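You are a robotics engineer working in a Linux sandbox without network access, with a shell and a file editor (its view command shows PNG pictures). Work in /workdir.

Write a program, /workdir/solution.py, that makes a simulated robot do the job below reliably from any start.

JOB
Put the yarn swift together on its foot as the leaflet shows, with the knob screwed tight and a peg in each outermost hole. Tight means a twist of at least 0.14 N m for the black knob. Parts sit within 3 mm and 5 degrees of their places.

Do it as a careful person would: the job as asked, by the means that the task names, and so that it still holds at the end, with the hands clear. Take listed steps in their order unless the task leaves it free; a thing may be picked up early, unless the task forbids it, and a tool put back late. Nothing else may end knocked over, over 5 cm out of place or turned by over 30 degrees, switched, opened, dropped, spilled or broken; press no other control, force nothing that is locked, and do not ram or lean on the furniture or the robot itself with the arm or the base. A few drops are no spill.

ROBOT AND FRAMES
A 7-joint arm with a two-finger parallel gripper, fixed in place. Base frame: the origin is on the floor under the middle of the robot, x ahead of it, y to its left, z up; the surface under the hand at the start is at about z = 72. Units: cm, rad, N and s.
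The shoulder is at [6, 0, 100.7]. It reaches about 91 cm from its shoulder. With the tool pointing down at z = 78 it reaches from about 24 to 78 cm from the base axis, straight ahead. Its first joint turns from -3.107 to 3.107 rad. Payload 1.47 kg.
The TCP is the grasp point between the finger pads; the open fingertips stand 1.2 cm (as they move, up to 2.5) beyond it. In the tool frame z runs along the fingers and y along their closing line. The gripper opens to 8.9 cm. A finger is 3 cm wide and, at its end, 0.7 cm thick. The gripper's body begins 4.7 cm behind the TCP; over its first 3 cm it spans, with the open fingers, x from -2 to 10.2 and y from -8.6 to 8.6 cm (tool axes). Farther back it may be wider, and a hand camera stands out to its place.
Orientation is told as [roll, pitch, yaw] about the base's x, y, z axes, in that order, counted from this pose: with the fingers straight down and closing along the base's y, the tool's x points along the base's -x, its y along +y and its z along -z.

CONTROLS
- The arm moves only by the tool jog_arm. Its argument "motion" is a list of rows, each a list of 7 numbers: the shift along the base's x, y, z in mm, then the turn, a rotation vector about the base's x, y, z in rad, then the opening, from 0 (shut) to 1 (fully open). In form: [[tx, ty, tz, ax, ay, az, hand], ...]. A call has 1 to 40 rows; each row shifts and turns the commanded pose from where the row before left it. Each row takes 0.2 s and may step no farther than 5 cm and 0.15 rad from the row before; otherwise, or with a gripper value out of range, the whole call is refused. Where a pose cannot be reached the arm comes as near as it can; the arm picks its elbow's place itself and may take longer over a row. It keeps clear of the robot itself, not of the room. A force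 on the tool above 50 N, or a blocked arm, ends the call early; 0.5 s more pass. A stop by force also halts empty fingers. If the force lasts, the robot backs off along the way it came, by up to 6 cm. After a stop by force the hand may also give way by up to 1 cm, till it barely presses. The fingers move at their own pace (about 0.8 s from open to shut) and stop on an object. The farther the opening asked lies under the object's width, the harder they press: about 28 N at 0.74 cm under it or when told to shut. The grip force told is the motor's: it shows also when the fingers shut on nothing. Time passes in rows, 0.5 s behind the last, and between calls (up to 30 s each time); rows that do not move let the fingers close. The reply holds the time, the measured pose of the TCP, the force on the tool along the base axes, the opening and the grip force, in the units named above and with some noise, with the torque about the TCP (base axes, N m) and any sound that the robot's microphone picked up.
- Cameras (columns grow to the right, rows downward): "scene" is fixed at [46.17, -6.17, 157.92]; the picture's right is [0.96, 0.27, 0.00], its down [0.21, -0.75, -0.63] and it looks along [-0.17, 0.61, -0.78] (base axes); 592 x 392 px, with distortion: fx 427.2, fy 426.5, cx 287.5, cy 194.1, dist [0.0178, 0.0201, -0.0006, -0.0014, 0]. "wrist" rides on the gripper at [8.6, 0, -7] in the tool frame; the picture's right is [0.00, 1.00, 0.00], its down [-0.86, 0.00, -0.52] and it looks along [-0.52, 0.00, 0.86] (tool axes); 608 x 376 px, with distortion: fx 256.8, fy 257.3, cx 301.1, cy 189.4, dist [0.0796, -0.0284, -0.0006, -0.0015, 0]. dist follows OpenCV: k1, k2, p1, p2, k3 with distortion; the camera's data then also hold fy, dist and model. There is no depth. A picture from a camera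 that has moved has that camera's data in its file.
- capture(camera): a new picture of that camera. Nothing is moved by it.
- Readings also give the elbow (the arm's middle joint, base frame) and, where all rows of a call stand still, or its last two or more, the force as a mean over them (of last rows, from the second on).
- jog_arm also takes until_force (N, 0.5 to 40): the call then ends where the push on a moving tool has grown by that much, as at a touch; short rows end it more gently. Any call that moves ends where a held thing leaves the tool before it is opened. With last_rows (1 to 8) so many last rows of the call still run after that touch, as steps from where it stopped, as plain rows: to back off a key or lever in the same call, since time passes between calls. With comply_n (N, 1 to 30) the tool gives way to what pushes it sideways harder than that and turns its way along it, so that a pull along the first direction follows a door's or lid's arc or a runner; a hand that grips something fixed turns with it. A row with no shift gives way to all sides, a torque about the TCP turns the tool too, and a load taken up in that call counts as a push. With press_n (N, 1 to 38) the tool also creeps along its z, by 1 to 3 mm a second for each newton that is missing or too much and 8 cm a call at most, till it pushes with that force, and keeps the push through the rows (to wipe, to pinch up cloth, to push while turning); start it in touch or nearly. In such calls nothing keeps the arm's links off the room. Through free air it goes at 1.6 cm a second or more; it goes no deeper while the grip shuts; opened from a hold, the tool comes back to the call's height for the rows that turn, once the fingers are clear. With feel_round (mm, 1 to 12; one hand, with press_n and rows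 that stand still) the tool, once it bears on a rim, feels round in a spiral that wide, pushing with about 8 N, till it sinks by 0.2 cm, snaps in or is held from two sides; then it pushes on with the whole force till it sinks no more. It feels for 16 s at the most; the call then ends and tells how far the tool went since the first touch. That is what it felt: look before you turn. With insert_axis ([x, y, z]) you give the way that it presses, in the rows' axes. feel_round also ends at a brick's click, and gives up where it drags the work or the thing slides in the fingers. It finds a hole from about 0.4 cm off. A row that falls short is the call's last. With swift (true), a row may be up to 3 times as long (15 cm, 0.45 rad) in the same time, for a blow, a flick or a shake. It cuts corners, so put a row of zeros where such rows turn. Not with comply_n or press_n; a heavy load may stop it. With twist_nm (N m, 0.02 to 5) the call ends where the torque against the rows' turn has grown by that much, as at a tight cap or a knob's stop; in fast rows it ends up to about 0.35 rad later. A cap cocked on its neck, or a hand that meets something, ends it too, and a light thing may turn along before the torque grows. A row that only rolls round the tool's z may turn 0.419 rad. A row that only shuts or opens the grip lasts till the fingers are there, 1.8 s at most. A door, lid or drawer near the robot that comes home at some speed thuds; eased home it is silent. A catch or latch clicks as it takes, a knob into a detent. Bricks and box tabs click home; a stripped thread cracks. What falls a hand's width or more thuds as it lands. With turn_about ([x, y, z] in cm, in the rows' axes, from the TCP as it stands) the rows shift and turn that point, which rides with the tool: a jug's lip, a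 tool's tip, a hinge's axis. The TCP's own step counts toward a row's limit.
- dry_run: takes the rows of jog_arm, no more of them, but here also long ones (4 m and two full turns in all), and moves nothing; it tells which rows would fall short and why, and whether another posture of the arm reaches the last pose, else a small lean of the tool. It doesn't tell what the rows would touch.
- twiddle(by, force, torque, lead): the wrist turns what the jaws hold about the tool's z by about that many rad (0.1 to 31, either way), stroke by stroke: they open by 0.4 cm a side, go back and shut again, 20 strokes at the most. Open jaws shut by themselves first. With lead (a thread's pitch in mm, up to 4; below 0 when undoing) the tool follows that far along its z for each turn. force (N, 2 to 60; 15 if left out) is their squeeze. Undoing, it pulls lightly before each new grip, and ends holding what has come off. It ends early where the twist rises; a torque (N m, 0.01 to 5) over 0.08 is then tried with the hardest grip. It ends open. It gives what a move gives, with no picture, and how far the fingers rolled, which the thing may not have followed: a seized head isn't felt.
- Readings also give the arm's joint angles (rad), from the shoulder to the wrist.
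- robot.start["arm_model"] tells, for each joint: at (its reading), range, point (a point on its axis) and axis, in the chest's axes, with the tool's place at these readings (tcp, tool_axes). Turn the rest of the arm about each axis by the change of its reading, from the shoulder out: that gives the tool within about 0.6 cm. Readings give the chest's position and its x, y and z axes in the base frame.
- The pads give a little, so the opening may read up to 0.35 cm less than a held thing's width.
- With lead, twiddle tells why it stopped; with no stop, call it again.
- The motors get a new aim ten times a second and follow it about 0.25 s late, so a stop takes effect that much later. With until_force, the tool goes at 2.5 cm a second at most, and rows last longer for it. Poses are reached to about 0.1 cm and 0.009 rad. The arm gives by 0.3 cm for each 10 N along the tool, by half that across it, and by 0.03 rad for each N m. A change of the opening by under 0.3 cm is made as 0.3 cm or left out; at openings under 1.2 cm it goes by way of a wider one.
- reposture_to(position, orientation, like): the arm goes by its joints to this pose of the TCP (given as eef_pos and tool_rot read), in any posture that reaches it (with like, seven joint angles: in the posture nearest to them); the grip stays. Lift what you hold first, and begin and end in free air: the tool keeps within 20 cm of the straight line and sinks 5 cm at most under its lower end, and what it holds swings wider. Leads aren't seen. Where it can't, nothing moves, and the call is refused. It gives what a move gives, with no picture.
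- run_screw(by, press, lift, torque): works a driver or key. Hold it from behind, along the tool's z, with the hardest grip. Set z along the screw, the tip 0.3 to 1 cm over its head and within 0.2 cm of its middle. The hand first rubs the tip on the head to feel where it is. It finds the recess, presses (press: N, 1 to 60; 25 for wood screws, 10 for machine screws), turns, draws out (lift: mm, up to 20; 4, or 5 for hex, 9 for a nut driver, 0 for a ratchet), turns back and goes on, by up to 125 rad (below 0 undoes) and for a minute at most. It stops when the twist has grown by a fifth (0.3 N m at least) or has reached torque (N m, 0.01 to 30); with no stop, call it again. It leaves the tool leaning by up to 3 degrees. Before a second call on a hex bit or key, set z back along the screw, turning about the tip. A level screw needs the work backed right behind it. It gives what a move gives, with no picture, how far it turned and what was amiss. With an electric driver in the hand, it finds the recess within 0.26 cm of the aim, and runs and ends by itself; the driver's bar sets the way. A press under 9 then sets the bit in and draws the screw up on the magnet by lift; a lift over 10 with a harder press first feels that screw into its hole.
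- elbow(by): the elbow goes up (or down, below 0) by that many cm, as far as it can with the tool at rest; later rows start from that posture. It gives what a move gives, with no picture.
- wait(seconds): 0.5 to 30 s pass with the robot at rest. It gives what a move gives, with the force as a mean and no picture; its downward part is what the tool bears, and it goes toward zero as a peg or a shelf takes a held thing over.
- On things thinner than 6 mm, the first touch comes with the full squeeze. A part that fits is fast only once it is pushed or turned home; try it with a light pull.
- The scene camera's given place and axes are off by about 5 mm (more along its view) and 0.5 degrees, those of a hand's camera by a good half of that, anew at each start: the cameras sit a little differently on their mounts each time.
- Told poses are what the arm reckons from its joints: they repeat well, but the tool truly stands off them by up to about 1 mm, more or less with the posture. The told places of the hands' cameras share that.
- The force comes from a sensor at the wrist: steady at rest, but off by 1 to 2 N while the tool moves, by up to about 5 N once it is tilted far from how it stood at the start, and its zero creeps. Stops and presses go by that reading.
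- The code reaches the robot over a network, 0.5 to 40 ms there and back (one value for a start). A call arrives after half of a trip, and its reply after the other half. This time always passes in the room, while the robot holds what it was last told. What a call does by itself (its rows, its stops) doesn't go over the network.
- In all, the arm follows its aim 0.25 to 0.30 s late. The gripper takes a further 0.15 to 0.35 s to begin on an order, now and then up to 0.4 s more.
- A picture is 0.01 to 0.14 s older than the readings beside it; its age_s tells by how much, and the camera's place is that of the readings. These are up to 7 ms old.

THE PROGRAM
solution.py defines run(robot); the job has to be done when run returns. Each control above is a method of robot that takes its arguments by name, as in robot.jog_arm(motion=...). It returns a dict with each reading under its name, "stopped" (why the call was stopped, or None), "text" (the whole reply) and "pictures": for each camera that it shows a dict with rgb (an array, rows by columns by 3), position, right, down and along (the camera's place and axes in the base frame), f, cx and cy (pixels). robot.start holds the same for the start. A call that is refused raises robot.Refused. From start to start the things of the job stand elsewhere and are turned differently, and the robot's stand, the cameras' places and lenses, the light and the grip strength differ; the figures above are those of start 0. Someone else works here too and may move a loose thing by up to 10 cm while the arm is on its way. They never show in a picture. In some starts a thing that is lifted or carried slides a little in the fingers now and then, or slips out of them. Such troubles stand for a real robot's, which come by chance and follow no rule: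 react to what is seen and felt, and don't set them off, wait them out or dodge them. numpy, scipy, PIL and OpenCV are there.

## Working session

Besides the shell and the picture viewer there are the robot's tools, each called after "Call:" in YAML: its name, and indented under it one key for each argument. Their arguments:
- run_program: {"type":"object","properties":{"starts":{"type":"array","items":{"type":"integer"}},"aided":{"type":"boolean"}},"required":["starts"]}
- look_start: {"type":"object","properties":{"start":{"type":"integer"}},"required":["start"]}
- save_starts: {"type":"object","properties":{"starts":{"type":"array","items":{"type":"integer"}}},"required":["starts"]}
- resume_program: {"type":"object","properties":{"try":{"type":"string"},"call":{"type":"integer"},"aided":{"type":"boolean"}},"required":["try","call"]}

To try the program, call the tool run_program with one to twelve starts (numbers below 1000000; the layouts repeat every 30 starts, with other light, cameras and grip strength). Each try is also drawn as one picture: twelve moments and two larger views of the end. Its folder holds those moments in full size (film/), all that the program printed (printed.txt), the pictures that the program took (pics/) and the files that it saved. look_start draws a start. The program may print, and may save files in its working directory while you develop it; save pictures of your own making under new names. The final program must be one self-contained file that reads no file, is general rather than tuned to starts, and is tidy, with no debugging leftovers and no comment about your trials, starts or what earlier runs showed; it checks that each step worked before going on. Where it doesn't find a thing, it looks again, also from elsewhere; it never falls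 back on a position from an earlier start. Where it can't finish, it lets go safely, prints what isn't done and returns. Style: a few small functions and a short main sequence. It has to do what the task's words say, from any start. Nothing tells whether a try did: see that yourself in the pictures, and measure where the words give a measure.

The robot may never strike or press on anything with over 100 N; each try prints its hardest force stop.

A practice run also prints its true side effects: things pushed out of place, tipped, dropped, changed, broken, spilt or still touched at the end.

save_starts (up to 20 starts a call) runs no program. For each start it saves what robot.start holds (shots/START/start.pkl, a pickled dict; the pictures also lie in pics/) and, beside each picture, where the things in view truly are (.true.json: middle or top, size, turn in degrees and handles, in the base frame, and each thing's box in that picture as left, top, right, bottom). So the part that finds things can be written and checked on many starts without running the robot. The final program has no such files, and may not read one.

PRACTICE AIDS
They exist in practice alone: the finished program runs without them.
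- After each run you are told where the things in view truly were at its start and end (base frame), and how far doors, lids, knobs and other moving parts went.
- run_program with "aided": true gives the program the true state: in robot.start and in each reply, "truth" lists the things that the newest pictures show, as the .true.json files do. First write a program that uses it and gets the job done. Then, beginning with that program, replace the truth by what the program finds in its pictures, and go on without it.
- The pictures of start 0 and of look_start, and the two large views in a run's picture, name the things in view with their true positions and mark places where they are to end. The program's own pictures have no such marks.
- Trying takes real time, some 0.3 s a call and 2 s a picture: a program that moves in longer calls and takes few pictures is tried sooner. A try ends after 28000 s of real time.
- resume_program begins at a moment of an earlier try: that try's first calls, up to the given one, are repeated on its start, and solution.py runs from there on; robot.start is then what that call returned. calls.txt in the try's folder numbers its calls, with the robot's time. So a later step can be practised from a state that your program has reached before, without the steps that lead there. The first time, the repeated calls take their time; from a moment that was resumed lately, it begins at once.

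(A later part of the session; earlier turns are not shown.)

```bash
cd /workdir && cat src/*.py | sed -n 1,520p
```

```text
"""Put the yarn swift together: washer, dark arm, pale arm, knob, then four pegs.

The wrist camera is calibrated on the holes of the swift's arms. Every part is
found in its pictures, measured again in the fingers, set in place and checked.
Lengths are in cm, angles in rad.
"""
from contextlib import suppress
from copy import copy
from dataclasses import dataclass, field, replace
from functools import cache, cached_property, partial
from itertools import permutations, product, takewhile
from operator import itemgetter

import cv2
import numpy as np
from scipy.ndimage import gaussian_filter1d, maximum_filter
from scipy.optimize import least_squares, minimize
from scipy.spatial.transform import Rotation

UP = np.array([0.0, 0.0, 1.0])
TABLE = 72.0

# The kit. Heights of seats are those of a part's underside.
ARM_HALF, ARM_WIDTH, ARM_HEIGHT, NOTCH = 18.5, 2.6, 1.8, 0.9
KIT = {"washer": 1, "dark": 1, "pale": 1, "knob": 1, "peg": 4}
ARMS = ("dark", "pale")
HOLES = np.array([-16.2, -12.7, -9.2, 0.0, 9.2, 12.7, 16.2])
PEG_LENGTH, PEG_RADIUS, TENON, PEG_HEAD = 10.0, 0.88, 1.5, 9.3
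CROSS_TOP = TABLE + 7.5
SEAT = {"washer": TABLE + 5.2, "dark": TABLE + 5.7, "pale": TABLE + 5.7,
        "knob": TABLE + 7.6, "peg": CROSS_TOP - TENON}
KNOB_ON_THREAD = TABLE + 8.33
TIGHT = 0.25  # N m, well over the 0.14 asked for
BOARD = 0.4  # thickness of the board that bears the pegs' block
PEG_IN_BLOCK = TABLE + 0.5
WIDTH = {"washer": 3.4, "dark": ARM_WIDTH, "pale": ARM_WIDTH, "knob": 3.1, "peg": 1.7}
HOVER = {"washer": 5.0, "dark": 4.2, "pale": 4.2, "knob": 2.6, "peg": 4.0}  # above the seat, for the last look
LEAFLET_HALF, LEAFLET_HEIGHT, LEAFLET_LEAN, LEAFLET_DEPTH = 21.0, 26.5, 15.3, 19.3

# The robot.
SHOULDER = np.array([6.0, 0.0, 100.7])
FULL_OPENING = 8.88
LONGEST_STRETCH = 63.3
LOOKOUT = TABLE + 34.0  # height of the TCP for looking over the table
CAMERA = (8.6, 0.0, -7.0)  # in the tool frame
BODY_CORNER = (10.2, 0.0, -4.7)  # of the gripper, on the camera's side
LAST_LOOK = 4.5  # height above a grip from which the part is checked
DOWNWARD = np.diag([-1.0, 1.0, -1.0])
FINGER = [(0.7, 0.0, 1.9), (1.2, 1.9, 4.2), (2.0, 4.2, 5.6), (4.2, 5.6, 7.2)]  # thickness, from, to behind the tip


class Trouble(Exception):
    """A step did not go as planned, and may be tried again."""


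class Stuck(Exception):
    """The job cannot be finished."""


# ------------------------------------------------------------------ geometry

def heading(angle):
    return np.array([np.cos(angle), np.sin(angle), 0.0])


def bearing(vector):
    return np.arctan2(vector[1], vector[0])


def wrapped(angle, period=2 * np.pi):
    return (angle + period / 2) % period - period / 2


def turn(vector):
    return Rotation.from_rotvec(vector).as_matrix()


def at_height(point, z):
    return np.array([point[0], point[1], z])


def apart(a, b):
    """Distance as seen from above."""
    return np.linalg.norm(a[..., :2] - b[..., :2], axis=-1)


@dataclass
class Pose:
    """A place and its axes. Parts have their origin in the middle of the underside."""
    at: np.ndarray
    axes: np.ndarray = field(default_factory=lambda: np.eye(3))

    def place(self, points):
        return self.at + np.asarray(points, float) @ self.axes.T

    def local(self, points):
        return (points - self.at) @ self.axes

    def __matmul__(self, other):
        return Pose(self.place(other.at), self.axes @ other.axes)

    def inverse(self):
        return Pose(-self.at @ self.axes, self.axes.T)

    def nudged(self, step):
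        """Shifted and turned by six numbers along its own axes."""
        return self @ Pose(np.array(step[:3], float), turn(step[3:6]))

    def raised(self, height):
        return Pose(self.at + height * UP, self.axes)

    @property
    def angle(self):
        return bearing(self.axes[:, 0])

    @property
    def tilt(self):
        return np.arccos(np.clip(self.axes[2, 2], -1, 1))

    @property
    def is_fallen(self):
        return self.tilt > np.pi / 3


def flat(point, angle=0.0):
    return Pose(np.array(point, float), turn(angle * UP))


def turned(*profile):
    """Surface points of a convex turned piece, from (radius, height) pairs."""
    angles = np.linspace(0, 2 * np.pi, 48, endpoint=False)
    return np.array([[r * np.cos(a), r * np.sin(a), h] for r, h in profile for a in angles])


BAR = np.array([[x, side * y, z] for x in np.linspace(-ARM_HALF, ARM_HALF, 38) for side in (-1, 1)
                for y, z in ((1.2, 0.0), (1.3, 0.1), (1.3, 1.7), (1.2, 1.8))])
SHAPE = {
    "dark": [BAR], "pale": [BAR], "cross": [BAR, BAR[:, [1, 0, 2]]],
    "foot": [turned((6.0, 0.2), (6.22, 0.9), (6.1, 1.4))],
    "washer": [turned((1.7, 0.0), (1.7, 0.5))],
    "knob": [turned((1.53, 0.33), (1.53, 1.6), (1.3, 1.95))],
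    "peg": [turned((0.22, 0.0), (0.43, 0.28), (0.43, TENON)), turned((0.885, TENON), (0.895, 1.8), (0.685, 2.3)),
            turned((0.685, 2.0), (0.645, 8.6)),
            turned((0.6, 8.5), (0.79, 8.9), (0.8, PEG_HEAD), (0.77, 9.6), (0.63, 9.85), (0.35, PEG_LENGTH))],
}


def hole_points(kind):
    """Middles of the holes on the upper side of an arm or of the whole cross."""
    if kind not in ARMS + ("cross",):
        return np.zeros((0, 3))
    if kind == "cross":
        points = hole_points("pale")[HOLES != 0]
        return np.vstack([points, points[:, [1, 0, 2]]])
    points = np.c_[HOLES, 0 * HOLES, np.full(len(HOLES), ARM_HEIGHT)]
    points[HOLES == 0, 2] -= NOTCH if kind == "dark" else 0
    return points


def fingertip(width):
    """How far the fingertips stand beyond the TCP at an opening."""
    return np.sqrt(5.5 ** 2 - (width / 2 - 0.9) ** 2) - 3.0


def finger_boxes(width):
    """The fingers as boxes in the tool frame, each a list of (low, high) for x, y and z."""
    tip = fingertip(width)
    return [[(-1.5, 1.5), (side * width / 2, side * (width / 2 + thick)), (tip - to, tip - start)]
            for side in (-1, 1) for thick, start, to in FINGER]


def leaflet_corners(leaflet):
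    """The leaflet's pose lies on the middle of its lower edge, with x pointing behind it."""
    return leaflet.place([[depth, side * (LEAFLET_HALF + 0.5), z] for side in (-1, 1)
                          for depth, z in ((0, 0), (LEAFLET_LEAN, LEAFLET_HEIGHT), (LEAFLET_DEPTH, 0))])


# ------------------------------------------------------------------ pictures

def ramp(values, low, high):
    return np.clip((values - low) / (high - low), 0, 1)


class View:
    """One picture with its camera. Colours are logarithms, counted from the table's blue."""

    def __init__(self, picture, mount=np.zeros(6)):
        left, _, right = np.linalg.svd(np.c_[picture["right"], picture["down"], picture["along"]])
        self.told = Pose(np.array(picture["position"], float), left @ right)
        self.camera = self.told.nudged(mount)
        self.focal = np.array([picture["f"], picture.get("fy", picture["f"])])
        self.middle = np.array([picture["cx"], picture["cy"]]) - 0.5
        self.lens = np.array(picture.get("dist", np.zeros(5)), float)
        self.rgb = cv2.GaussianBlur(np.asarray(picture["rgb"], np.float32), (0, 0), 0.6)
        self.seen = np.ones(self.rgb.shape[:2], np.float32)

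    @cached_property
    def colour(self):
        red, green, blue = np.moveaxis(np.log(self.rgb + 8), 2, 0)
        warm, lit = red - blue, self.rgb[..., 1] > 45
        table = lit & (warm < np.percentile(warm[lit], 3) + 0.12)
        shades = {"red": red - green, "yellow": green - blue, "warm": warm, "light": green, "wood": red}
        return {name: shade - np.median(shade[table]) for name, shade in shades.items()}

    def shade(self, name):
        """A colour channel, or how much each pixel looks like a material (0 to 1)."""
        c = self.colour
        if name not in c:
            neutral = ramp(c["warm"], 0.08, 0.16) * ramp(c["warm"], 0.6, 0.45)
            c[name] = {
                "table": lambda: ramp(c["warm"], 0.2, 0.1),
                "white": lambda: neutral * ramp(c["light"], 0.05, 0.3),
                "black": lambda: neutral * ramp(c["light"], -0.1, -0.4),
                "orange": lambda: ramp(c["red"], 0.42, 0.54),
                "gold": lambda: ramp(c["yellow"] - c["red"], 0.35, 0.6),
                "timber": lambda: ramp(c["warm"], 0.3, 0.55),
                "dull": lambda: -c["light"] - 2 * np.minimum(abs(c["warm"] - 0.33), 0.35),
            }[name]()
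        return c[name]

    def project(self, points, camera=None):
        inside = (camera or self.camera).local(points)
        xy = inside[..., :2] / np.maximum(inside[..., 2:], 0.1)
        x, y = xy[..., :1], xy[..., 1:]
        k1, k2, p1, p2, k3 = self.lens
        r2 = np.minimum(x * x + y * y, 2.6)
        bent = xy * (1 + r2 * (k1 + r2 * (k2 + r2 * k3)) + 2 * np.clip(p1 * y + p2 * x, -0.1, 0.1))
        return (bent + r2 * [p2, p1]) * self.focal + self.middle

    def read(self, image, pixels):
        pixels = np.asarray(pixels, np.float32)
        flat_pixels = pixels.reshape(-1, pixels.shape[-2], 2)
        values = cv2.remap(image, flat_pixels[..., 0], flat_pixels[..., 1], cv2.INTER_LINEAR)
        return values.reshape(pixels.shape[:-1] + image.shape[2:])

    def sample(self, names, points):
        """The named shades at these points of the room (0 where hidden), then whether they are seen."""
        pixels = self.project(points)
        seen = self.read(self.seen, pixels)
        return [self.read(self.shade(name), pixels) * seen for name in names] + [seen]

    def hide(self, corners):
        """Leave out what a convex body covers."""
        pairs = np.array(list(permutations(corners, 2)))
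        points = np.vstack([pairs[:, 0] * t + pairs[:, 1] * (1 - t) for t in np.linspace(0.5, 1, 8)])
        points = points[self.camera.local(points)[:, 2] > 1.5]
        if len(points) > 2:
            hull = cv2.convexHull(self.project(points).astype(np.int32))
            cv2.fillConvexPoly(self.seen, hull, 0)
            cv2.polylines(self.seen, [hull], True, 0, 5)

    def whole(self):
        """The same view with nothing left out."""
        view = copy(self)
        view.seen = np.ones_like(self.seen)
        return view


def floor_grid(middle, half, step, z):
    ticks = np.arange(-half, half + step / 2, step)
    x, y = np.meshgrid(ticks + middle[0], ticks + middle[1])
    return np.dstack([x, y, np.full_like(x, z)])


def ring_mean(image, inner, outer, step):
    reach = int(outer / step)
    radius = step * np.hypot(*np.mgrid[-reach:reach + 1, -reach:reach + 1])
    kernel = ((radius >= inner) & (radius <= outer)).astype(np.float32)
    return cv2.filter2D(image, -1, kernel / kernel.sum())


def peaks(score, grid, least, spacing):
    """(score, point) of the local maxima, best first, no two of them closer than spacing."""
    found = []
    rows, columns = np.nonzero((score > least) & (score == maximum_filter(score, 5)))
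    for row, column in sorted(zip(rows, columns), key=lambda index: -score[index])[:400]:
        if all(apart(grid[row, column], point) > spacing for _, point in found):
            found.append((score[row, column], grid[row, column]))
    return found


def falling(profiles):
    """How much each profile falls from one sample to the next."""
    return -gaussian_filter1d(profiles, 3, axis=1, order=1, mode="nearest")


def steepest(slopes, ticks):
    """The tick at which each row of slopes is greatest."""
    near = abs(np.arange(len(ticks)) - slopes.argmax(1)[:, None]) <= 8
    weight = np.clip(slopes - 0.6 * slopes.max(1, keepdims=True), 0, None) * near + 1e-12
    return (weight * ticks).sum(1) / weight.sum(1)


# ------------------------------------------------------------------ measuring

FINE = 0.2
# The shade that falls at a part's outline, and by how much per pixel at least.
OUTLINE_SHADE = {"washer": ("yellow", 0.06), "knob": ("dull", 0.06), "peg": ("red", 0.025),
                 **dict.fromkeys(("foot", "cross") + ARMS, ("warm", 0.07))}


def outline(view, kind, pose):
    """Points of a part, in its own frame, that form its outline, with the normals there."""
    hulls, points, normals = [], [np.zeros((0, 3))], [np.zeros((0, 2))]
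    for piece in SHAPE[kind]:
        seen_from = view.camera.local(pose.place(piece))
        piece = piece[np.hypot(*seen_from[:, :2].T) < 1.6 * seen_from[:, 2]]
        if len(piece) > 2:
            pixels = view.project(pose.place(piece)).astype(np.float32)
            order = cv2.convexHull(pixels, returnPoints=False)[:, 0]
            hulls.append((piece[order], pixels[order]))
    for corners, pixels in hulls:
        side = np.roll(pixels, -1, 0) - pixels
        length = np.linalg.norm(side, axis=1) + 1e-6
        ends = np.cumsum(length)
        marks = np.linspace(0, ends[-1], int(np.clip(ends[-1] / 2, 12, 200)), endpoint=False)
        k = np.searchsorted(ends, marks, "right")
        share = 1 - ((ends[k] - marks) / length[k])[:, None]
        free = [all(cv2.pointPolygonTest(other, tuple(pixel), True) < -0.5
                    for _, other in hulls if other is not pixels) for pixel in pixels[k] + share * side[k]]
        points.append((corners[k] + share * (np.roll(corners, -1, 0)[k] - corners[k]))[free])
        normals.append((side[k, ::-1] * [1, -1] / length[k, None])[free])
    return np.vstack(points), np.vstack(normals)


def outline_marks(view, kind, pose, reach):
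    """Edges sought within reach of a part's outline. From afar they are told by the part's shade, then by any contrast.

    Rows hold the point, the normal, the pixel (nan where none is found) and whether the shade is right there.
    """
    points, normals = outline(view, kind, pose)
    if not len(points):
        return np.zeros((0, 8))
    pixels = view.project(pose.place(points))
    span = max(3.0, reach * view.focal[0] / np.linalg.norm(pose.at - view.camera.at))
    ticks = np.arange(-span, span, 0.25)
    lines = pixels[:, None] + ticks[:, None] * normals[:, None]
    name, least = OUTLINE_SHADE[kind]
    slopes = 4 * falling(view.read(view.shade(name), lines)) / least
    right_shade = slopes.max(1) > 1
    if reach < FINE:
        slopes = np.linalg.norm(falling(view.read(view.rgb, lines)), axis=2) * np.exp(-(ticks / span) ** 2)
    offsets = np.where(slopes.max(1) > 1, steepest(slopes, ticks), np.nan)
    inside = np.all((pixels > span) & (pixels < np.array(view.seen.shape[::-1]) - span - 1), axis=1)
    marks = np.c_[points, normals, pixels + offsets[:, None] * normals, right_shade]
    return marks[inside & (view.read(view.seen, pixels) > 0.5)]


def centre_hole(view, point, axes):
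    """The exact middle of the hole near a point, in the plane of axes; nan if it is not round."""
    rim = np.array([heading(a) for a in np.linspace(0, 2 * np.pi, 32, endpoint=False)])
    ticks = np.linspace(0.3, 0.75, 24)
    design = np.c_[rim[:, :2], np.ones(len(rim))]
    for _ in range(8):
        colours = view.read(view.rgb, view.project(point + (rim @ axes.T)[:, None] * ticks[:, None]))
        unlike_wood = np.linalg.norm(colours - colours[:, -2:].mean(1, keepdims=True), axis=-1)
        contrast = unlike_wood[:, :10].max(1) + 1e-6
        inside = ramp(np.maximum.accumulate(unlike_wood[:, ::-1], axis=1) / contrast[:, None], 0.3, 0.7)
        radii = ticks[0] + np.ptp(ticks) * inside.mean(1)
        weights = clear = np.minimum(contrast / (0.2 * colours[:, -1].mean() + 1), 1)
        for _ in range(3):
            circle = np.linalg.lstsq(design * weights[:, None], radii * weights, rcond=None)[0]
            weights = clear / np.hypot(1, (design @ circle - radii) / 0.03)
        point = point + axes[:, :2] @ circle[:2]
    return point if weights.mean() > 0.45 and 0.38 < circle[2] < 0.56 else np.full(3, np.nan)


def hole_scores(view, grid, step):
    """How much each point of a grid looks like a dark hole in wood, and how light the wood is."""
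    wood, timber, seen = view.sample(["wood", "timber"], grid)
    around = ring_mean(wood, 0.65, 1.0, step)
    uneven = np.sqrt(np.abs(ring_mean(wood * wood, 0.65, 1.0, step) - around ** 2))
    score = around - ring_mean(wood, 0, 0.3, step) - uneven
    fits = (ring_mean(timber, 0.65, 1.0, step) > 0.4) & (ring_mean(seen, 0, 1.0, step) > 0.98)
    return score * fits, around


def hole_marks(view, kind, pose, reach=0.0):
    """The holes of an arm, in the form of outline_marks. With reach, the darkest spot that near is taken."""
    marks = []
    for hole in hole_points(kind):
        near, sight = pose.place(hole), view.camera.at - pose.place(hole)
        if (sight @ pose.axes[:, 2] < 0.55 * np.linalg.norm(sight) or np.linalg.norm(sight) > 52
                or view.sample([], pose.place(hole + floor_grid((0, 0), 0.6, 0.6, 0)))[0].min() < 1):
            continue
        if reach:
            grid = pose.place(hole + floor_grid((0, 0), reach + 1.0, 0.1, 0.0))
            near = grid[10:-10, 10:-10].reshape(-1, 3)[hole_scores(view, grid, 0.1)[0][10:-10, 10:-10].argmax()]
        pixel = view.project(centre_hole(view, near, pose.axes))
        marks += [[*hole, *normal, *pixel, True] for normal in ((1, 0), (0, 1), (-1, 0), (0, -1))]
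    return np.reshape(marks, (-1, 8))


def misfit(view, pose, marks, camera=None):
    """How many pixels each mark lies inside the part's outline."""
    return ((view.project(pose.place(marks[:, :3]), camera) - marks[:, 5:7]) * marks[:, 3:5]).sum(1)


def measure(kind, pose, views, slack, reach=0.8):
    """Fit a part to its edges and holes. slack gives how far each of its six freedoms may be off.

    Returns the pose and the share of the sought marks that agree with it.
    """
    scale, guess = np.r_[slack, 0.7], np.zeros(7)
    pivot = flat(PEG_HEAD * UP * (kind == "peg"))

    def moved(x):
        return (pose @ pivot).nudged(x * scale) @ pivot.inverse()

    for search in (reach, reach, max(reach / 2, FINE), 0.15, 0.12):
        near = moved(guess)
        marks = [np.vstack([outline_marks(view, kind, near, search)]
                           + [hole_marks(view, kind, near, search * (search > FINE))] * 4) for view in views]

        def errors(x):
            return np.concatenate([misfit(view, moved(x), m) + x[6] * scale[6] for view, m in zip(views, marks)])

        soft = 0.4 + 6 * (search - 0.12)
        guess = least_squares(lambda x: np.r_[0.7 * soft * np.arctan(np.nan_to_num(errors(x)) / soft), x], guess).x
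    agreeing = (abs(errors(guess)) < 1.0) * np.vstack(marks)[:, 7]
    return moved(guess), agreeing.sum() / max(len(agreeing), 20)


def sag_between(before, after, arm):
    """How far the outermost hole of an arm has sunk from one picture to the next."""
    x, y = np.meshgrid(np.arange(3, ARM_HALF + 0.1, 0.07), np.arange(-1.4, 1.41, 0.07))
    top = np.dstack([x, y, np.full_like(x, ARM_HEIGHT)])
    was = np.dstack(before.sample(["wood", "warm"], arm.place(top)))

    def mismatch(motion):
        sag, swing, shift = motion
        moved = arm.nudged([shift, 0, 0, 0, sag / HOLES[-1], swing / HOLES[-1]])
        now = np.dstack(after.sample(["wood", "warm"], moved.place(top)))
        seen = was[..., 2:] * now[..., 2:] > 0.99
        change = (now - was)[..., :2] * seen
        detail = cv2.GaussianBlur(change, (0, 0), 1) - cv2.GaussianBlur(change, (0, 0), 4)
        return np.sqrt(np.log1p((detail / 0.05) ** 2).sum() / max(seen.sum(), 1)) + 3 * shift ** 2

    return minimize(mismatch, np.zeros(3), method="Powell", bounds=[(-0.3, 1), (-0.4, 0.4), (-0.15, 0.15)],
                    options={"xtol": 0.01, "ftol": 1e-3}).x[0]


def calibrate(views, arms):
    """The camera's error on its mount, from the arms' holes seen from several sides; and the misfit."""
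    slide = np.array([1, 1, 0, 0, 0, 1.0])
    guess = np.zeros(6 + 6 * len(arms))

    def placed(x):
        return {kind: pose.nudged(step * slide) for (kind, pose), step in zip(arms.items(), x[6:].reshape(-1, 6))}

    for reach in (1.4, 0.4):
        marks = [(view, kind, hole_marks(view, kind, pose, reach))
                 for view in views for kind, pose in placed(guess).items()]

        def errors(x):
            poses = placed(x)
            found = np.concatenate([misfit(v, poses[k], m, v.told.nudged(x[:6])) for v, k, m in marks])
            return found[np.isfinite(found)]

        guess = least_squares(lambda x: np.r_[errors(x), 0.3 * x[:3], 15 * x[3:6], 0.01 * x[6:]],
                              guess, loss="soft_l1", f_scale=0.3).x
        for view in views:
            view.camera = view.told.nudged(guess[:6])
    left = abs(errors(guess))
    return guess[:6], np.percentile(left, 85) if len(left) > 120 else np.inf


# ------------------------------------------------------------------ finding

def find_foot(view):
    """The orange disc on the blue table, or None."""
    step = 0.5
    grid = floor_grid((10, 0), 85, step, TABLE + 1.2)
    warm, table, _ = view.sample(["warm", "table"], grid)
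    warm = np.minimum(warm, 1.0)
    score = ring_mean(warm, 0, 5.5, step) - ring_mean(warm, 7, 9, step)
    found = peaks(score * (ring_mean(table, 7, 11, step) > 0.25), grid, 0.5, 10)
    return flat(at_height(found[0][1], TABLE)) if found else None


def find_leaflet(views, foot):
    """The leaflet's lower edge: a white border of known length that faces the foot. Or None."""
    step, best, found = 0.4, 0.4, None
    across, deep = np.meshgrid(np.arange(-45, 45, step), np.arange(7, 40, step))
    points = np.dstack([deep, across, 0 * deep])
    for angle in bearing(foot.at - SHOULDER) + np.radians(np.arange(-60, 61, 1.5)):
        frame = flat(foot.at, angle)
        white, seen = np.sum([v.sample(["white"], frame.place(points)) for v in views], axis=0)
        white = cv2.blur(white / np.maximum(seen, 1), (int(2 * LEAFLET_HALF / step), 2))
        score = white[3:] - white[:-3]
        if score.max() > best:
            best = score.max()
            found = flat(frame.place(points[1:-2].reshape(-1, 3)[score.argmax()]), angle)
    return found


def has_tone(kind, wood):
    return (wood > 0.42) == (kind == "pale")


def find_arm(kind, views, foot):
    """The arm, by the pattern of its holes: a list of one pose or none."""
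    grid = floor_grid(foot.at, 55, 0.12, TABLE + ARM_HEIGHT)
    bar = np.array([[x, y, ARM_HEIGHT] for x in np.arange(-18, 18.1, 1.0) for y in (-0.8, 0.8)])
    guesses = []
    for view in views:
        score, wood = hole_scores(view, grid, 0.12)
        holes = np.array([point for _, point in peaks(score * has_tone(kind, wood), grid, 0.2, 1.5)[:40]])
        for first, second in permutations(holes, 2):
            for inner, outer in ((4, 5), (5, 6), (4, 6)):
                if abs(apart(first, second) - HOLES[outer] + HOLES[inner]) < 0.4:
                    angle = bearing(second - first)
                    pose = flat(at_height(first - HOLES[inner] * heading(angle), TABLE), angle)
                    hits = np.sum(apart(pose.place(hole_points(kind))[:, None], holes).min(1) < 0.6)
                    timber, seen = np.sum([v.sample(["timber"], pose.place(bar)) for v in views], axis=0)
                    guesses.append((hits + 12 * timber.sum() / max(seen.sum(), 1), pose))
    score, pose = max(guesses, key=lambda guess: guess[0], default=(0, None))
    return [pose] if score > 11.5 else []
```

```bash
cd /workdir && cat src/*.py | sed -n 520,1000p
```

```text
# How a fallen part lies in the strip that it shows. Its y axis is upright.
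IN_STRIP = {"peg": Pose(np.array([-PEG_LENGTH / 2, 0, PEG_RADIUS]), turn(np.pi / 2 * UP) @ turn([np.pi / 2, 0, 0])),
            **dict.fromkeys(ARMS, Pose(np.array([0, ARM_HEIGHT, ARM_WIDTH]) / 2, turn([np.pi / 2, 0, 0])))}


def find_fallen(kind, views, foot):
    """Fallen pegs, or an arm on its side: each shows as a strip of its colour."""
    step, angles = 0.4, np.radians(np.arange(0, 180, 2.0))
    name, half, width, top = (("orange", PEG_LENGTH / 2, 1.4, 0.9) if kind == "peg"
                              else ("timber", ARM_HALF, ARM_HEIGHT, ARM_WIDTH))
    grid = floor_grid(foot.at, 55, step, TABLE + top)
    samples = [view.sample([name, "wood"], grid) for view in views]
    strip = sum(shade * (kind == "peg" or has_tone(kind, wood)) for shade, wood, _ in samples)
    strip *= (apart(grid, foot.at) > 6.3) / np.maximum(sum(seen for *_, seen in samples), 1)
    scores = []
    for angle in angles:
        along, across, _ = abs(flat(0 * UP, angle).local(floor_grid((0, 0), half + 3.5, step, 0)).transpose(2, 0, 1))
        core = (along < half) & (across < width / 2)
        rim = (along < half + 3) & (across < 4) & ((along > half) | (across > 2))
        scores.append(cv2.filter2D(strip, -1, core / core.sum() - rim / rim.sum()))
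    places = np.dstack([grid[..., :2], angles[np.argmax(scores, axis=0)]])
    found = peaks(np.max(scores, axis=0), places, 0.25, 4)[:KIT[kind]]
    return [flat([x, y, TABLE], angle) @ IN_STRIP[kind] for _, (x, y, angle) in found]


def find_cross(views, foot):
    """The direction of the dark arm on the spindle: a list of one angle or none."""
    angles = np.radians(np.arange(0, 180, 1.0))
    bar = np.array([[x, y, CROSS_TOP - TABLE] for x in np.r_[-18:-6.5, 7:18.5] for y in (-0.9, 0.9)])
    points = np.array([flat(foot.at, angle).place(bar) for angle in angles])
    timber, wood, seen = np.sum([view.sample(["timber", "wood"], points) for view in views], axis=(0, 3))
    score = (timber - np.maximum(wood - 0.3 * seen, 0)) / np.maximum(seen, 1)
    score = gaussian_filter1d(score, 1.5, mode="wrap")
    return [angles[score.argmax()]] if score.max() > 0.6 else []


def find_discs(kind, views, foot):
    """Places where the washer or the knob seems to lie, the likeliest first."""
    step, name, z = 0.25, {"washer": "gold", "knob": "black"}[kind], {"washer": 1.0, "knob": 1.3}[kind]
    grid = floor_grid(foot.at, 50, step, TABLE + z)
    scores = []
    for view in views:
        shade, table, _ = view.sample([name, "table"], grid)
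        score = ring_mean(shade, 0, 1.4, step) - ring_mean(shade, 2.4, 3.2, step)
        scores.append(score * (ring_mean(table, 0, 8, step) > 0.15))
    score = 0.7 * np.max(scores, axis=0) + 0.3 * np.mean(scores, axis=0)
    return [flat(at_height(point, TABLE + 0.4)) for _, point in peaks(score, grid, 0.3, 3)]


def find_standing_pegs(views, foot, stance):
    """Pegs at the height and tilt of a stance: places whose whole line looks orange from every side."""
    line = stance.place(np.outer(np.linspace(2.3, 9.7, 7), UP))
    grid = floor_grid(foot.at, 36, 0.2, 0.0)
    orange, seen = np.sum([view.sample(["orange"], grid + point) for view in views for point in line], axis=0)
    score = cv2.GaussianBlur(orange / np.maximum(seen, 2 * len(line)), (0, 0), 1.5)
    return [flat(point) @ stance for _, point in peaks(score * (apart(grid, foot.at) > 7), grid, 0.6, 2.8)]


# ------------------------------------------------------------------ room and reach

def tool(at, facing, lean=0.0, roll=0.0):
    """A pose of the TCP. The camera is on the side that it faces; lean tips the fingers that way."""
    return Pose(np.array(at, float), Rotation.from_euler("xyz", [roll, lean, facing + np.pi]).as_matrix() @ DOWNWARD)


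def tool_angles(pose):
    """(facing, lean, roll), with facing counted so that the wrist never turns through its stop."""
    roll, lean, yaw = Rotation.from_matrix(pose.axes @ DOWNWARD).as_euler("xyz")
    outward = bearing(pose.at - SHOULDER)
    return np.array([outward + wrapped(yaw + np.pi - outward), lean, roll])


def wrist_twist(pose):
    return abs(tool_angles(pose)[0] - bearing(pose.at - SHOULDER))


def stretch(pose):
    """The distance that upper arm and forearm have to span."""
    along = pose.axes[:, 2]
    wrist = pose.at - 24.7 * along - SHOULDER
    return np.hypot(wrist @ along, np.linalg.norm(np.cross(wrist, along)) - 7.6)


def within_reach(pose):
    """The pose, drawn toward the shoulder as far as need be."""
    while stretch(pose) > LONGEST_STRETCH:
        pose = Pose(pose.at - 0.3 * heading(bearing(pose.at - SHOULDER)), pose.axes)
    return pose


def between(start, end, step):
    """Poses on the straight way from start to end, a row's step apart."""
    first, last = tool_angles(start), tool_angles(end)
    count = int(max(np.linalg.norm(end.at - start.at) / step, np.linalg.norm(last - first) / 0.12)) + 1
    return [tool(start.at + t * (end.at - start.at), *(first + t * (last - first)))
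            for t in np.arange(1, count + 1) / count]


# For collisions, a body is a set of upright cylinders: rows of x, y, z, radius and half height.
BULK = {
    "foot": [(0, 0, top / 2, radius, top / 2)
             for radius, top in ((6.3, 1.5), (5, 1.9), (3.2, 3), (2.1, 5.2), (0.5, 8.7))],
    "washer": [(0, 0, 0.25, 1.7, 0.25)],
    "knob": [(0, 0, 1.0, 1.55, 1.0)],
    "peg": [(0, 0, z, PEG_RADIUS, PEG_RADIUS) for z in np.linspace(PEG_RADIUS, PEG_LENGTH - PEG_RADIUS, 6)],
    "block": [(0, 0, 0.5, 2.0, 1.0)],
    **dict.fromkeys(ARMS, [(x, 0, 0.9, 1.4, 0.9) for x in np.linspace(-17.3, 17.3, 29)]),
}


@cache
def hand_bulk(opening):
    """The fingers, their knuckles, the gripper's body with the camera, and the wrist, in the tool frame."""
    rows = []
    for thick, start, end in FINGER:
        radius = min(thick / 2, 0.75)
        for x, out, back in product(np.linspace(radius - 1.5, 1.5 - radius, 4), {radius, thick - radius},
                                    (start + radius, end - radius)):
            rows += [(x, side * (opening / 2 + out), fingertip(opening) - back, radius, radius) for side in (-1, 1)]
    rows += [(0, y, z, 1.0, 1.0) for y, z in product((-5.7, 5.7), (-4.0, -5.7))]
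    rows += [(x, y, -5.7, 1.0, 1.0) for x, y in product(np.linspace(-1, 9.2, 7), np.linspace(-4, 4, 6))]
    rows += [(x, y, -10.2, 2.5, 2.5) for x, y in product(np.linspace(-2, 8.2, 4), np.linspace(-4.2, 4.2, 4))]
    return np.array(rows + [(0, 0, z, 6.5, 6.5) for z in (-17, -25)])


@dataclass(eq=False)
class Part:
    kind: str
    pose: Pose
    astray: bool = False  # it has been dropped, and rests otherwise than it was laid out

    def bulk(self, frame=Pose(np.zeros(3))):
        rows = np.array(BULK[self.kind], float)
        return np.c_[(frame @ self.pose).place(rows[:, :3]), rows[:, 3:]]


@dataclass
class Bench:
    """What is known of the table. Fitted parts turn with the cross and are given in its frame."""
    foot: Pose
    cross: Pose = None
    leaflet: Pose = None
    loose: list = field(default_factory=list)
    fitted: list = field(default_factory=list)
    sockets: list = field(default_factory=list)  # the holes of the pegs' block
    views: list = field(default_factory=list)

    def obstacles(self, but=None):
        """The bulk of all things. Arms that bear pegs get a wide berth, for at a touch they toss them out."""
        standing = [Part("foot", self.foot)] + [Part("block", flat(socket)) for socket in self.sockets] + self.loose
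        berth = np.array([0, 0, 0, 1.0, 1.0]) * bool(of_kind(self.fitted, "peg"))
        return np.vstack([part.bulk() for part in standing if part is not but]
                         + [part.bulk(self.cross) + berth * (part.kind in ARMS) for part in self.fitted])

    def covers(self, part):
        """Whether something is in the way of lifting a part straight up."""
        obstacles = self.obstacles(but=part)
        overhead = obstacles[obstacles[:, 2] - obstacles[:, 4] > TABLE + 1.5]
        return gaps(part.bulk(), overhead)[0].min(initial=1.0) < 0

    def hides(self, part, grip):
        """Whether an arm of the cross stands between the knob and the camera, as the hand comes down to a grip."""
        sight = grip.raised(LAST_LOOK).place(CAMERA) - part.pose.at
        spot = part.pose.at + sight * (CROSS_TOP - NOTCH - TABLE) / sight[2]
        return part.kind == "knob" and any(apart(spot, arm.bulk(self.cross)).min() < ARM_WIDTH / 2 + 0.6
                                           for arm in of_kind(self.fitted, *ARMS))

    def hand_gaps(self, pose, opening, obstacles):
        """As gaps, for the hand at a pose; the last column is the sloping leaflet."""
        rows = hand_bulk(opening)
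        body = np.c_[pose.place(rows[:, :3]), rows[:, 3:]]
        beside, above = gaps(body, obstacles)
        depth, side, height = self.leaflet.local(body[:, :3]).T
        slope = np.minimum((depth + body[:, 3] + 0.5) / LEAFLET_LEAN, 1.0) * LEAFLET_HEIGHT
        return np.c_[beside, abs(side) - body[:, 3] - LEAFLET_HALF - 1.5], np.c_[above, height - body[:, 3] / 2 - slope]


def of_kind(parts, *kinds):
    return [part for part in parts if part.kind in kinds]


def upright(parts):
    """The pegs among the parts that have not fallen."""
    return [peg for peg in of_kind(parts, "peg") if not peg.pose.is_fallen]


def gaps(body, obstacles):
    """How far each cylinder of a body stays beside, and above, each obstacle."""
    beside = apart(body[:, None], obstacles) - body[:, 3:4] - obstacles[:, 3]
    return beside, body[:, 2:3] - body[:, 4:5] - obstacles[:, 2] - obstacles[:, 4]


def lift_needed(beside, above):
    return np.max(1.2 - above[beside < 1.5], initial=0.0)


# ------------------------------------------------------------------ choosing grips

# Where the pads take a part (from its origin; an arm from its very middle), how far behind the fingertips that lies,
# and the opening before.
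HOLD = {"washer": ((0, 0, 0.25), 0.28, 4.8), "knob": ((0, 0, 1.2), 0.55, 4.6), "peg": ((0, 0, PEG_HEAD), 1.7, 2.8),
        "dark": ((-2.0, 0, 0), 0.65, 4.2), "pale": ((-3.2, 0, 0), 0.65, 4.2)}
SPINS = np.radians(np.arange(0, 360, 10))


def rating(bench, pose, opening, obstacles, headroom=12.0):
    """How good a pose of the hand is: free, well within reach, upright and easy on the wrist. Below 0 it is unfit."""
    lean, reserve = tool_angles(pose)[1], LONGEST_STRETCH - max(stretch(pose), stretch(pose.raised(headroom)))
    if reserve < -1 or wrist_twist(pose) > 2.3 or not -0.82 < lean < 1.25 or pose.place(BODY_CORNER)[2] < TABLE + 2.8:
        return -9.0
    room = np.maximum(*bench.hand_gaps(pose, opening, obstacles)).min()
    return min(room, 0.3 + reserve, 1.2) * max(1 - 0.7 * abs(lean), 0.3) * (1 - 0.08 * wrist_twist(pose))


def best_way(bench, opening, obstacles, *choices):
    """A way is a row of poses, and rates as its worst one. The best way of the first choice that has a fit one."""
    for ways in choices:
        scores = [min(rating(bench, pose, opening, obstacles) for pose in way) for way in ways]
        if max(scores, default=0) > 0:
            return ways[np.argmax(scores)]
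    raise Trouble("there is no room for the hand")


def grip_at(part, facing, lean, along=0.0):
    """The pose of the TCP that takes a part, shifted along its axis if need be, with the fingertips off the ground."""
    point, inset, _ = HOLD[part.kind]
    frame = flat(part.pose.place(ARM_HEIGHT / 2 * UP), facing) if part.kind in ARMS else part.pose
    axes, taken = tool(part.pose.at, facing, lean).axes, frame.place(point + along * UP)
    ground = max(TABLE, taken[2] - PEG_RADIUS) if part.kind == "peg" and part.pose.is_fallen else TABLE
    tips = taken + inset * axes[:, 2]
    tips[2] = max(tips[2], ground + (0.12 if part.kind == "washer" else 0.22) + 1.5 * abs(np.sin(lean)))
    return Pose(tips - fingertip(WIDTH[part.kind]) * axes[:, 2], axes)


def in_fingers(grip, part):
    """The part in the frame of a tool that has shut on it, which centres and squares it."""
    seen = grip.inverse() @ part.pose
    pitch = np.arctan2(-seen.axes[0, 2], -seen.axes[2, 2])
    return Part(part.kind, Pose(seen.at * [1, 0, 1], turn([0, pitch, 0]) @ DOWNWARD))


def best_seat(bench, load, seats):
    """Of a part's equal seats, the one that suits the hand best, with its rating.

    A peg must be aimed most exactly along its arm, and the camera tells most exactly what lies across its view.
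    """
    obstacles = bench.obstacles()
    hovering = [(bench.cross @ seat @ load.pose.inverse()).raised(HOVER[load.kind]) for seat in seats]
    headroom, along_arm = (3.0, 0.6) if load.kind == "peg" else (12.0, 0.0)
    scores = [rating(bench, pose, HOLD[load.kind][2], obstacles, headroom)
              * (1 - along_arm * abs(np.cos(seat.angle - bearing(seat.at)))) for pose, seat in zip(hovering, seats)]
    return max(scores), seats[np.argmax(scores)]


def slants(peg):
    """Facings and leans at which the fingers slant toward a fallen peg's tenon: part of the turn that stands it up."""
    to_head = bearing(peg.pose.axes[:, 2])
    return [(to_head, -0.4), (to_head + np.pi, 0.8)]


def grips_on(part):
    """The ways of taking a part, as grip_at wants them, in lists of falling preference."""
    leans = (0.0, 0.1, 0.2) if part.kind == "washer" else np.arange(0, 0.65, 0.1)
    facings, to_shoulder = bearing(part.pose.axes[:, 2]) + np.array([0, np.pi]), TENON + 0.2 - PEG_HEAD
    if part.kind == "peg" and part.pose.is_fallen:
        return [slants(part), product(facings, leans, (0.0, to_shoulder)),
                product(facings, [0.0], (0.9, to_shoulder - 0.9))]
    if part.kind == "peg" and part.pose.tilt > 0.1:
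        return [zip(facings, (-part.pose.tilt, part.pose.tilt)), product(facings, leans)]
    return [product(part.pose.angle + np.array([0, np.pi]) if part.kind in ARMS else SPINS, leans)]


def best_grip(bench, part, seats=None):
    """The rating and the pose of the best grip on a part. If seats are given, it has to suit one of them as well."""
    obstacles = bench.obstacles(but=part)
    for ways in [] if part.pose.is_fallen and bench.covers(part) else grips_on(part):
        grips = [(grip_at(part, *way), way[1]) for way in ways]
        rated = [(rating(bench, grip, HOLD[part.kind][2], obstacles) * (1 - 0.7 * bench.hides(part, grip)), grip, lean)
                 for grip, lean in grips]
        rated.sort(key=itemgetter(0))
        choices = {lean: (score, grip) for score, grip, lean in rated if score > 0.05}.values()
        if seats:
            choices = [(score * best_seat(bench, in_fingers(grip, part), seats)[0], grip) for score, grip in choices]
        best = max(choices, key=itemgetter(0), default=(0.0, None))
        if best[0] > 0.03:
            return best
    return -9.0, None


# ------------------------------------------------------------------ the hand

class Hand:
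    """Moves, grips and takes pictures. What it holds, its load, is given in the tool frame."""

    def __init__(self, robot):
        self.robot, self.reading = robot, robot.start
        self.opening, self.mount = FULL_OPENING, np.zeros(6)
        self.load = self.as_gripped = self.taken_from = None

    @property
    def pose(self):
        roll, lean, yaw = self.reading["tool_rot"]
        return tool(self.reading["eef_pos"], yaw - np.pi, lean, roll)

    @property
    def width(self):
        return self.reading["gripper_width"]

    @property
    def held(self):
        return self.pose @ self.load.pose

    def order(self, control, **arguments):
        try:
            self.reading = getattr(self.robot, control)(**arguments)
        except self.robot.Refused as refusal:
            raise Trouble(f"{control} was refused: {refusal}") from None

    def follow(self, corners, step, **options):
        """Go straight from corner to corner. Returns whether something stopped the hand."""
        poses = [self.pose]
        for corner in corners:
            poses += between(poses[-1], corner, step) + [corner]
        rows = [[*10 * (b.at - a.at), *Rotation.from_matrix(b.axes @ a.axes.T).as_rotvec(), self.opening / FULL_OPENING]
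                for a, b in zip(poses, poses[1:] + poses[-1:])]
        for first in range(0, len(rows), 40):
            self.order("jog_arm", motion=np.array(rows[first:first + 40]).tolist(), **options)
            if self.load and self.width < WIDTH[self.load.kind] - 0.7:
                self.load = None
                raise Trouble("a part slipped out of the fingers")
            if self.reading["stopped"]:
                return True
        return False

    def move(self, *corners, step=3.5):
        if self.follow(corners, step) or np.linalg.norm(self.pose.at - corners[-1].at) > 1.0:
            raise Trouble("the hand did not get where it should")

    def rise(self):
        """Go up to look over the table. There, turn back a wrist that is far round and raise an elbow that has sunk."""
        if abs(self.pose.at[2] - LOOKOUT) > 1.0:
            self.move(within_reach(Pose(at_height(self.pose.at, LOOKOUT), self.pose.axes)))
        upper_arm, wrist = itemgetter(2, 6)(self.reading["joint angles"])
        if abs(wrist) > 2.0:
            roll = (-wrist / 25 * self.pose.axes[:, 2]).tolist()
            self.order("jog_arm", motion=[[0.0] * 3 + roll + [self.opening / FULL_OPENING]] * 25)
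        if abs(upper_arm) > 0.8:
            self.order("elbow", by=20.0)

    def swing_over(self, point):
        """Go by the joints to high above a point of the table, with the wrist in the middle of its range."""
        outward = float(bearing(point - SHOULDER))
        above = within_reach(tool(at_height(point, LOOKOUT), outward))
        self.order("reposture_to", position=above.at.tolist(), orientation=[0.0, 0.0, outward - np.pi],
                   like=[outward, 0.3, 0.0, 1.4, 0.0, 1.1, 0.0])

    def bring(self, goal):
        """Put the load exactly at a pose. The joints stick and overshoot, so correct by part of the error, in hops."""
        self.move(goal.raised(0.3) @ self.load.pose.inverse(), step=1.5)
        for _ in range(8):
            nearer = Pose(self.pose.at + (goal.at - self.held.at) * [0.4, 0.4, 0.9], self.pose.axes)
            self.move(nearer.raised(0.3), nearer, step=0.2)
            if apart(goal.at, self.held.at) < 0.03:
                break

    def lower(self, goal, force=4.0, step=0.16):
        """Go down to a pose of the TCP, or until something is touched. Returns whether it was."""
        return self.follow([goal, goal], step, until_force=force)

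    def feel_round(self, width_mm):
        """Ease the load over an edge of the spindle."""
        self.order("jog_arm", motion=[[0.0] * 7] * 3, press_n=4.0, feel_round=width_mm, insert_axis=[0, 0, -1])

    def is_held(self):
        """Whether the load resists a small push to either side."""
        rest = self.pose
        held = all(self.follow([rest.nudged([0, side, 0, 0, 0, 0])] * 2, 0.1, until_force=2.5) for side in (0.4, -0.4))
        self.move(rest)
        return held

    def open_to(self, opening):
        self.opening, self.load = opening, None
        self.order("jog_arm", motion=[[0.0] * 6 + [opening / FULL_OPENING]] * 3)

    def look(self):
        view = View(self.robot.capture(camera="wrist")["pictures"]["wrist"], self.mount)
        for box in finger_boxes(self.width):
            view.hide(self.pose.place(list(product(*box))))
        return view

    def look_past_peg(self):
        view = self.look()
        view.hide(self.held.place(list(product((-1.0, 1.0), (-1.0, 1.0), (0.0, PEG_LENGTH)))))
        return view


def travel(hand, bench, goal):
    """Go to a pose over all that is in the way, and no higher. An arm is first drawn away from the leaflet."""
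    corners, obstacles = [hand.pose, goal], bench.obstacles()
    if hand.load and hand.load.kind in ARMS:
        behind = bench.leaflet.axes[:, 0]
        corners.insert(1, Pose(hand.pose.at - max((hand.held.at - bench.foot.at) @ behind, 0) * behind, hand.pose.axes))
    level = [Pose(at_height(corner.at, max(hand.pose.at[2], goal.at[2])), corner.axes) for corner in corners]
    lift = 0.0
    for pose in [pose for start, end in zip(level, level[1:]) for pose in between(start, end, 1.5)]:
        lift = max(lift, lift_needed(*bench.hand_gaps(pose, max(hand.opening, round(hand.width)), obstacles)))
        if hand.load:
            lift = max(lift, lift_needed(*gaps(hand.load.bulk(pose), obstacles)))
    hand.move(*[within_reach(corner.raised(lift)) for corner in level], goal)


def look_from(hand, bench, pose):
    """A picture from a pose, or from as near to it as there is room."""
    pose = within_reach(pose)
    travel(hand, bench, within_reach(pose.raised(lift_needed(*bench.hand_gaps(pose, hand.opening, bench.obstacles())))))
    return hand.look()


# ------------------------------------------------------------------ looking over the table

# How far a part's first guess may be off, in each of its six freedoms.
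ON_TABLE = {"washer": [1, 1, 1, 0, 0, 0], "knob": [1, 1, 0, 0, 0, 0], "peg": [0.4, 0.4, 0, 0, 0, 0],
            **dict.fromkeys(ARMS, [1, 1, 0, 0, 0, 0.05])}
ASTRAY = {"peg": [0.5, 0.5, 0.5, 0.1, 0.1, 0], **dict.fromkeys(ARMS, [1, 0, 1, 0, 0.05, 0])}
# Where the parts belong, in the frame of the cross.
PLACES = {kind: [(SEAT[kind] - SEAT["dark"]) * UP + (kind == "peg") * HOLES[-1] * heading(k * np.pi / 2)
                 for k in range(count)] for kind, count in KIT.items()}


def seats_at(kind, point):
    """The ways in which a part may be turned in its place."""
    return [flat(point, angle) for angle in {"dark": (0, np.pi), "pale": (np.pi / 2, -np.pi / 2)}.get(kind, SPINS)]


def overviews(hand, bench, attempt):
    """Pictures of the table from left, middle and right. Later attempts look from other sides and under the cross."""
    outward = bench.leaflet.angle if bench.leaflet else bearing(bench.foot.at - SHOULDER)
    outward += (0.0, 0.7, -0.7, 0.3)[attempt]
    frame = flat(at_height(bench.foot.at, LOOKOUT), outward)
    hand.opening = FULL_OPENING
    views = []
    for ahead, aside, facing, lean in ((-4, 20, np.pi / 2, 0), (2, 3, 0, 0.12), (-3, -18, -np.pi / 2, 0)):
        pose = within_reach(tool(frame.place([ahead, aside, 0]), outward + facing, lean))
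        hand.rise()
        hand.follow([pose], step=3.5)
        stoop = bench.cross and attempt in (1, 2) and facing != 0
        views.append(look_from(hand, bench, pose.raised(-11)) if stoop else hand.look())
    return views


def measure_loose(part, views, reach):
    """As measure, for a part at rest. A fallen peg may point either way; the knob may lie on table or board."""
    kind, guess = part.kind, part.pose
    if part.astray:
        ways = [guess] + [guess.nudged([0, 0, PEG_LENGTH, 0, np.pi, 0])] * (kind == "peg" and int(guess.is_fallen))
        return max((measure(kind, way, views, ASTRAY[kind], reach) for way in ways), key=itemgetter(1))
    if kind != "knob":
        return measure(kind, guess, views, ON_TABLE[kind], reach)
    low, high = (measure(kind, flat(at_height(guess.at, TABLE + z)), views, ON_TABLE[kind], reach) for z in (0, BOARD))
    table, seen = np.sum([view.sample(["table"], low[0].place(turned((2.3, 0.2)))) for view in views], axis=(0, 2))
    return low if low[1] + table / max(seen, 1) > high[1] + 0.5 else high


def borne_out(kind, guesses, views, astray=False):
    """The parts that the views show where they were guessed, each with its share of agreeing marks."""
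    fits = [measure_loose(Part(kind, guess, astray), views, 0.8) for guess in guesses]
    return [(Part(kind, pose, astray), share) for pose, share in fits if share > (0.65 if astray else 0.4)]


def best_first(fits):
    return [part for part, _ in sorted(fits, key=itemgetter(1), reverse=True)]


def distinct(pegs):
    """The pegs, less those that are an earlier one seen again."""
    middles = [peg.pose.place(PEG_LENGTH / 2 * UP) for peg in pegs]
    return [peg for k, peg in enumerate(pegs) if all(apart(middles[k], other) > 1.5 for other in middles[:k])]


def sight_pegs(bench):
```

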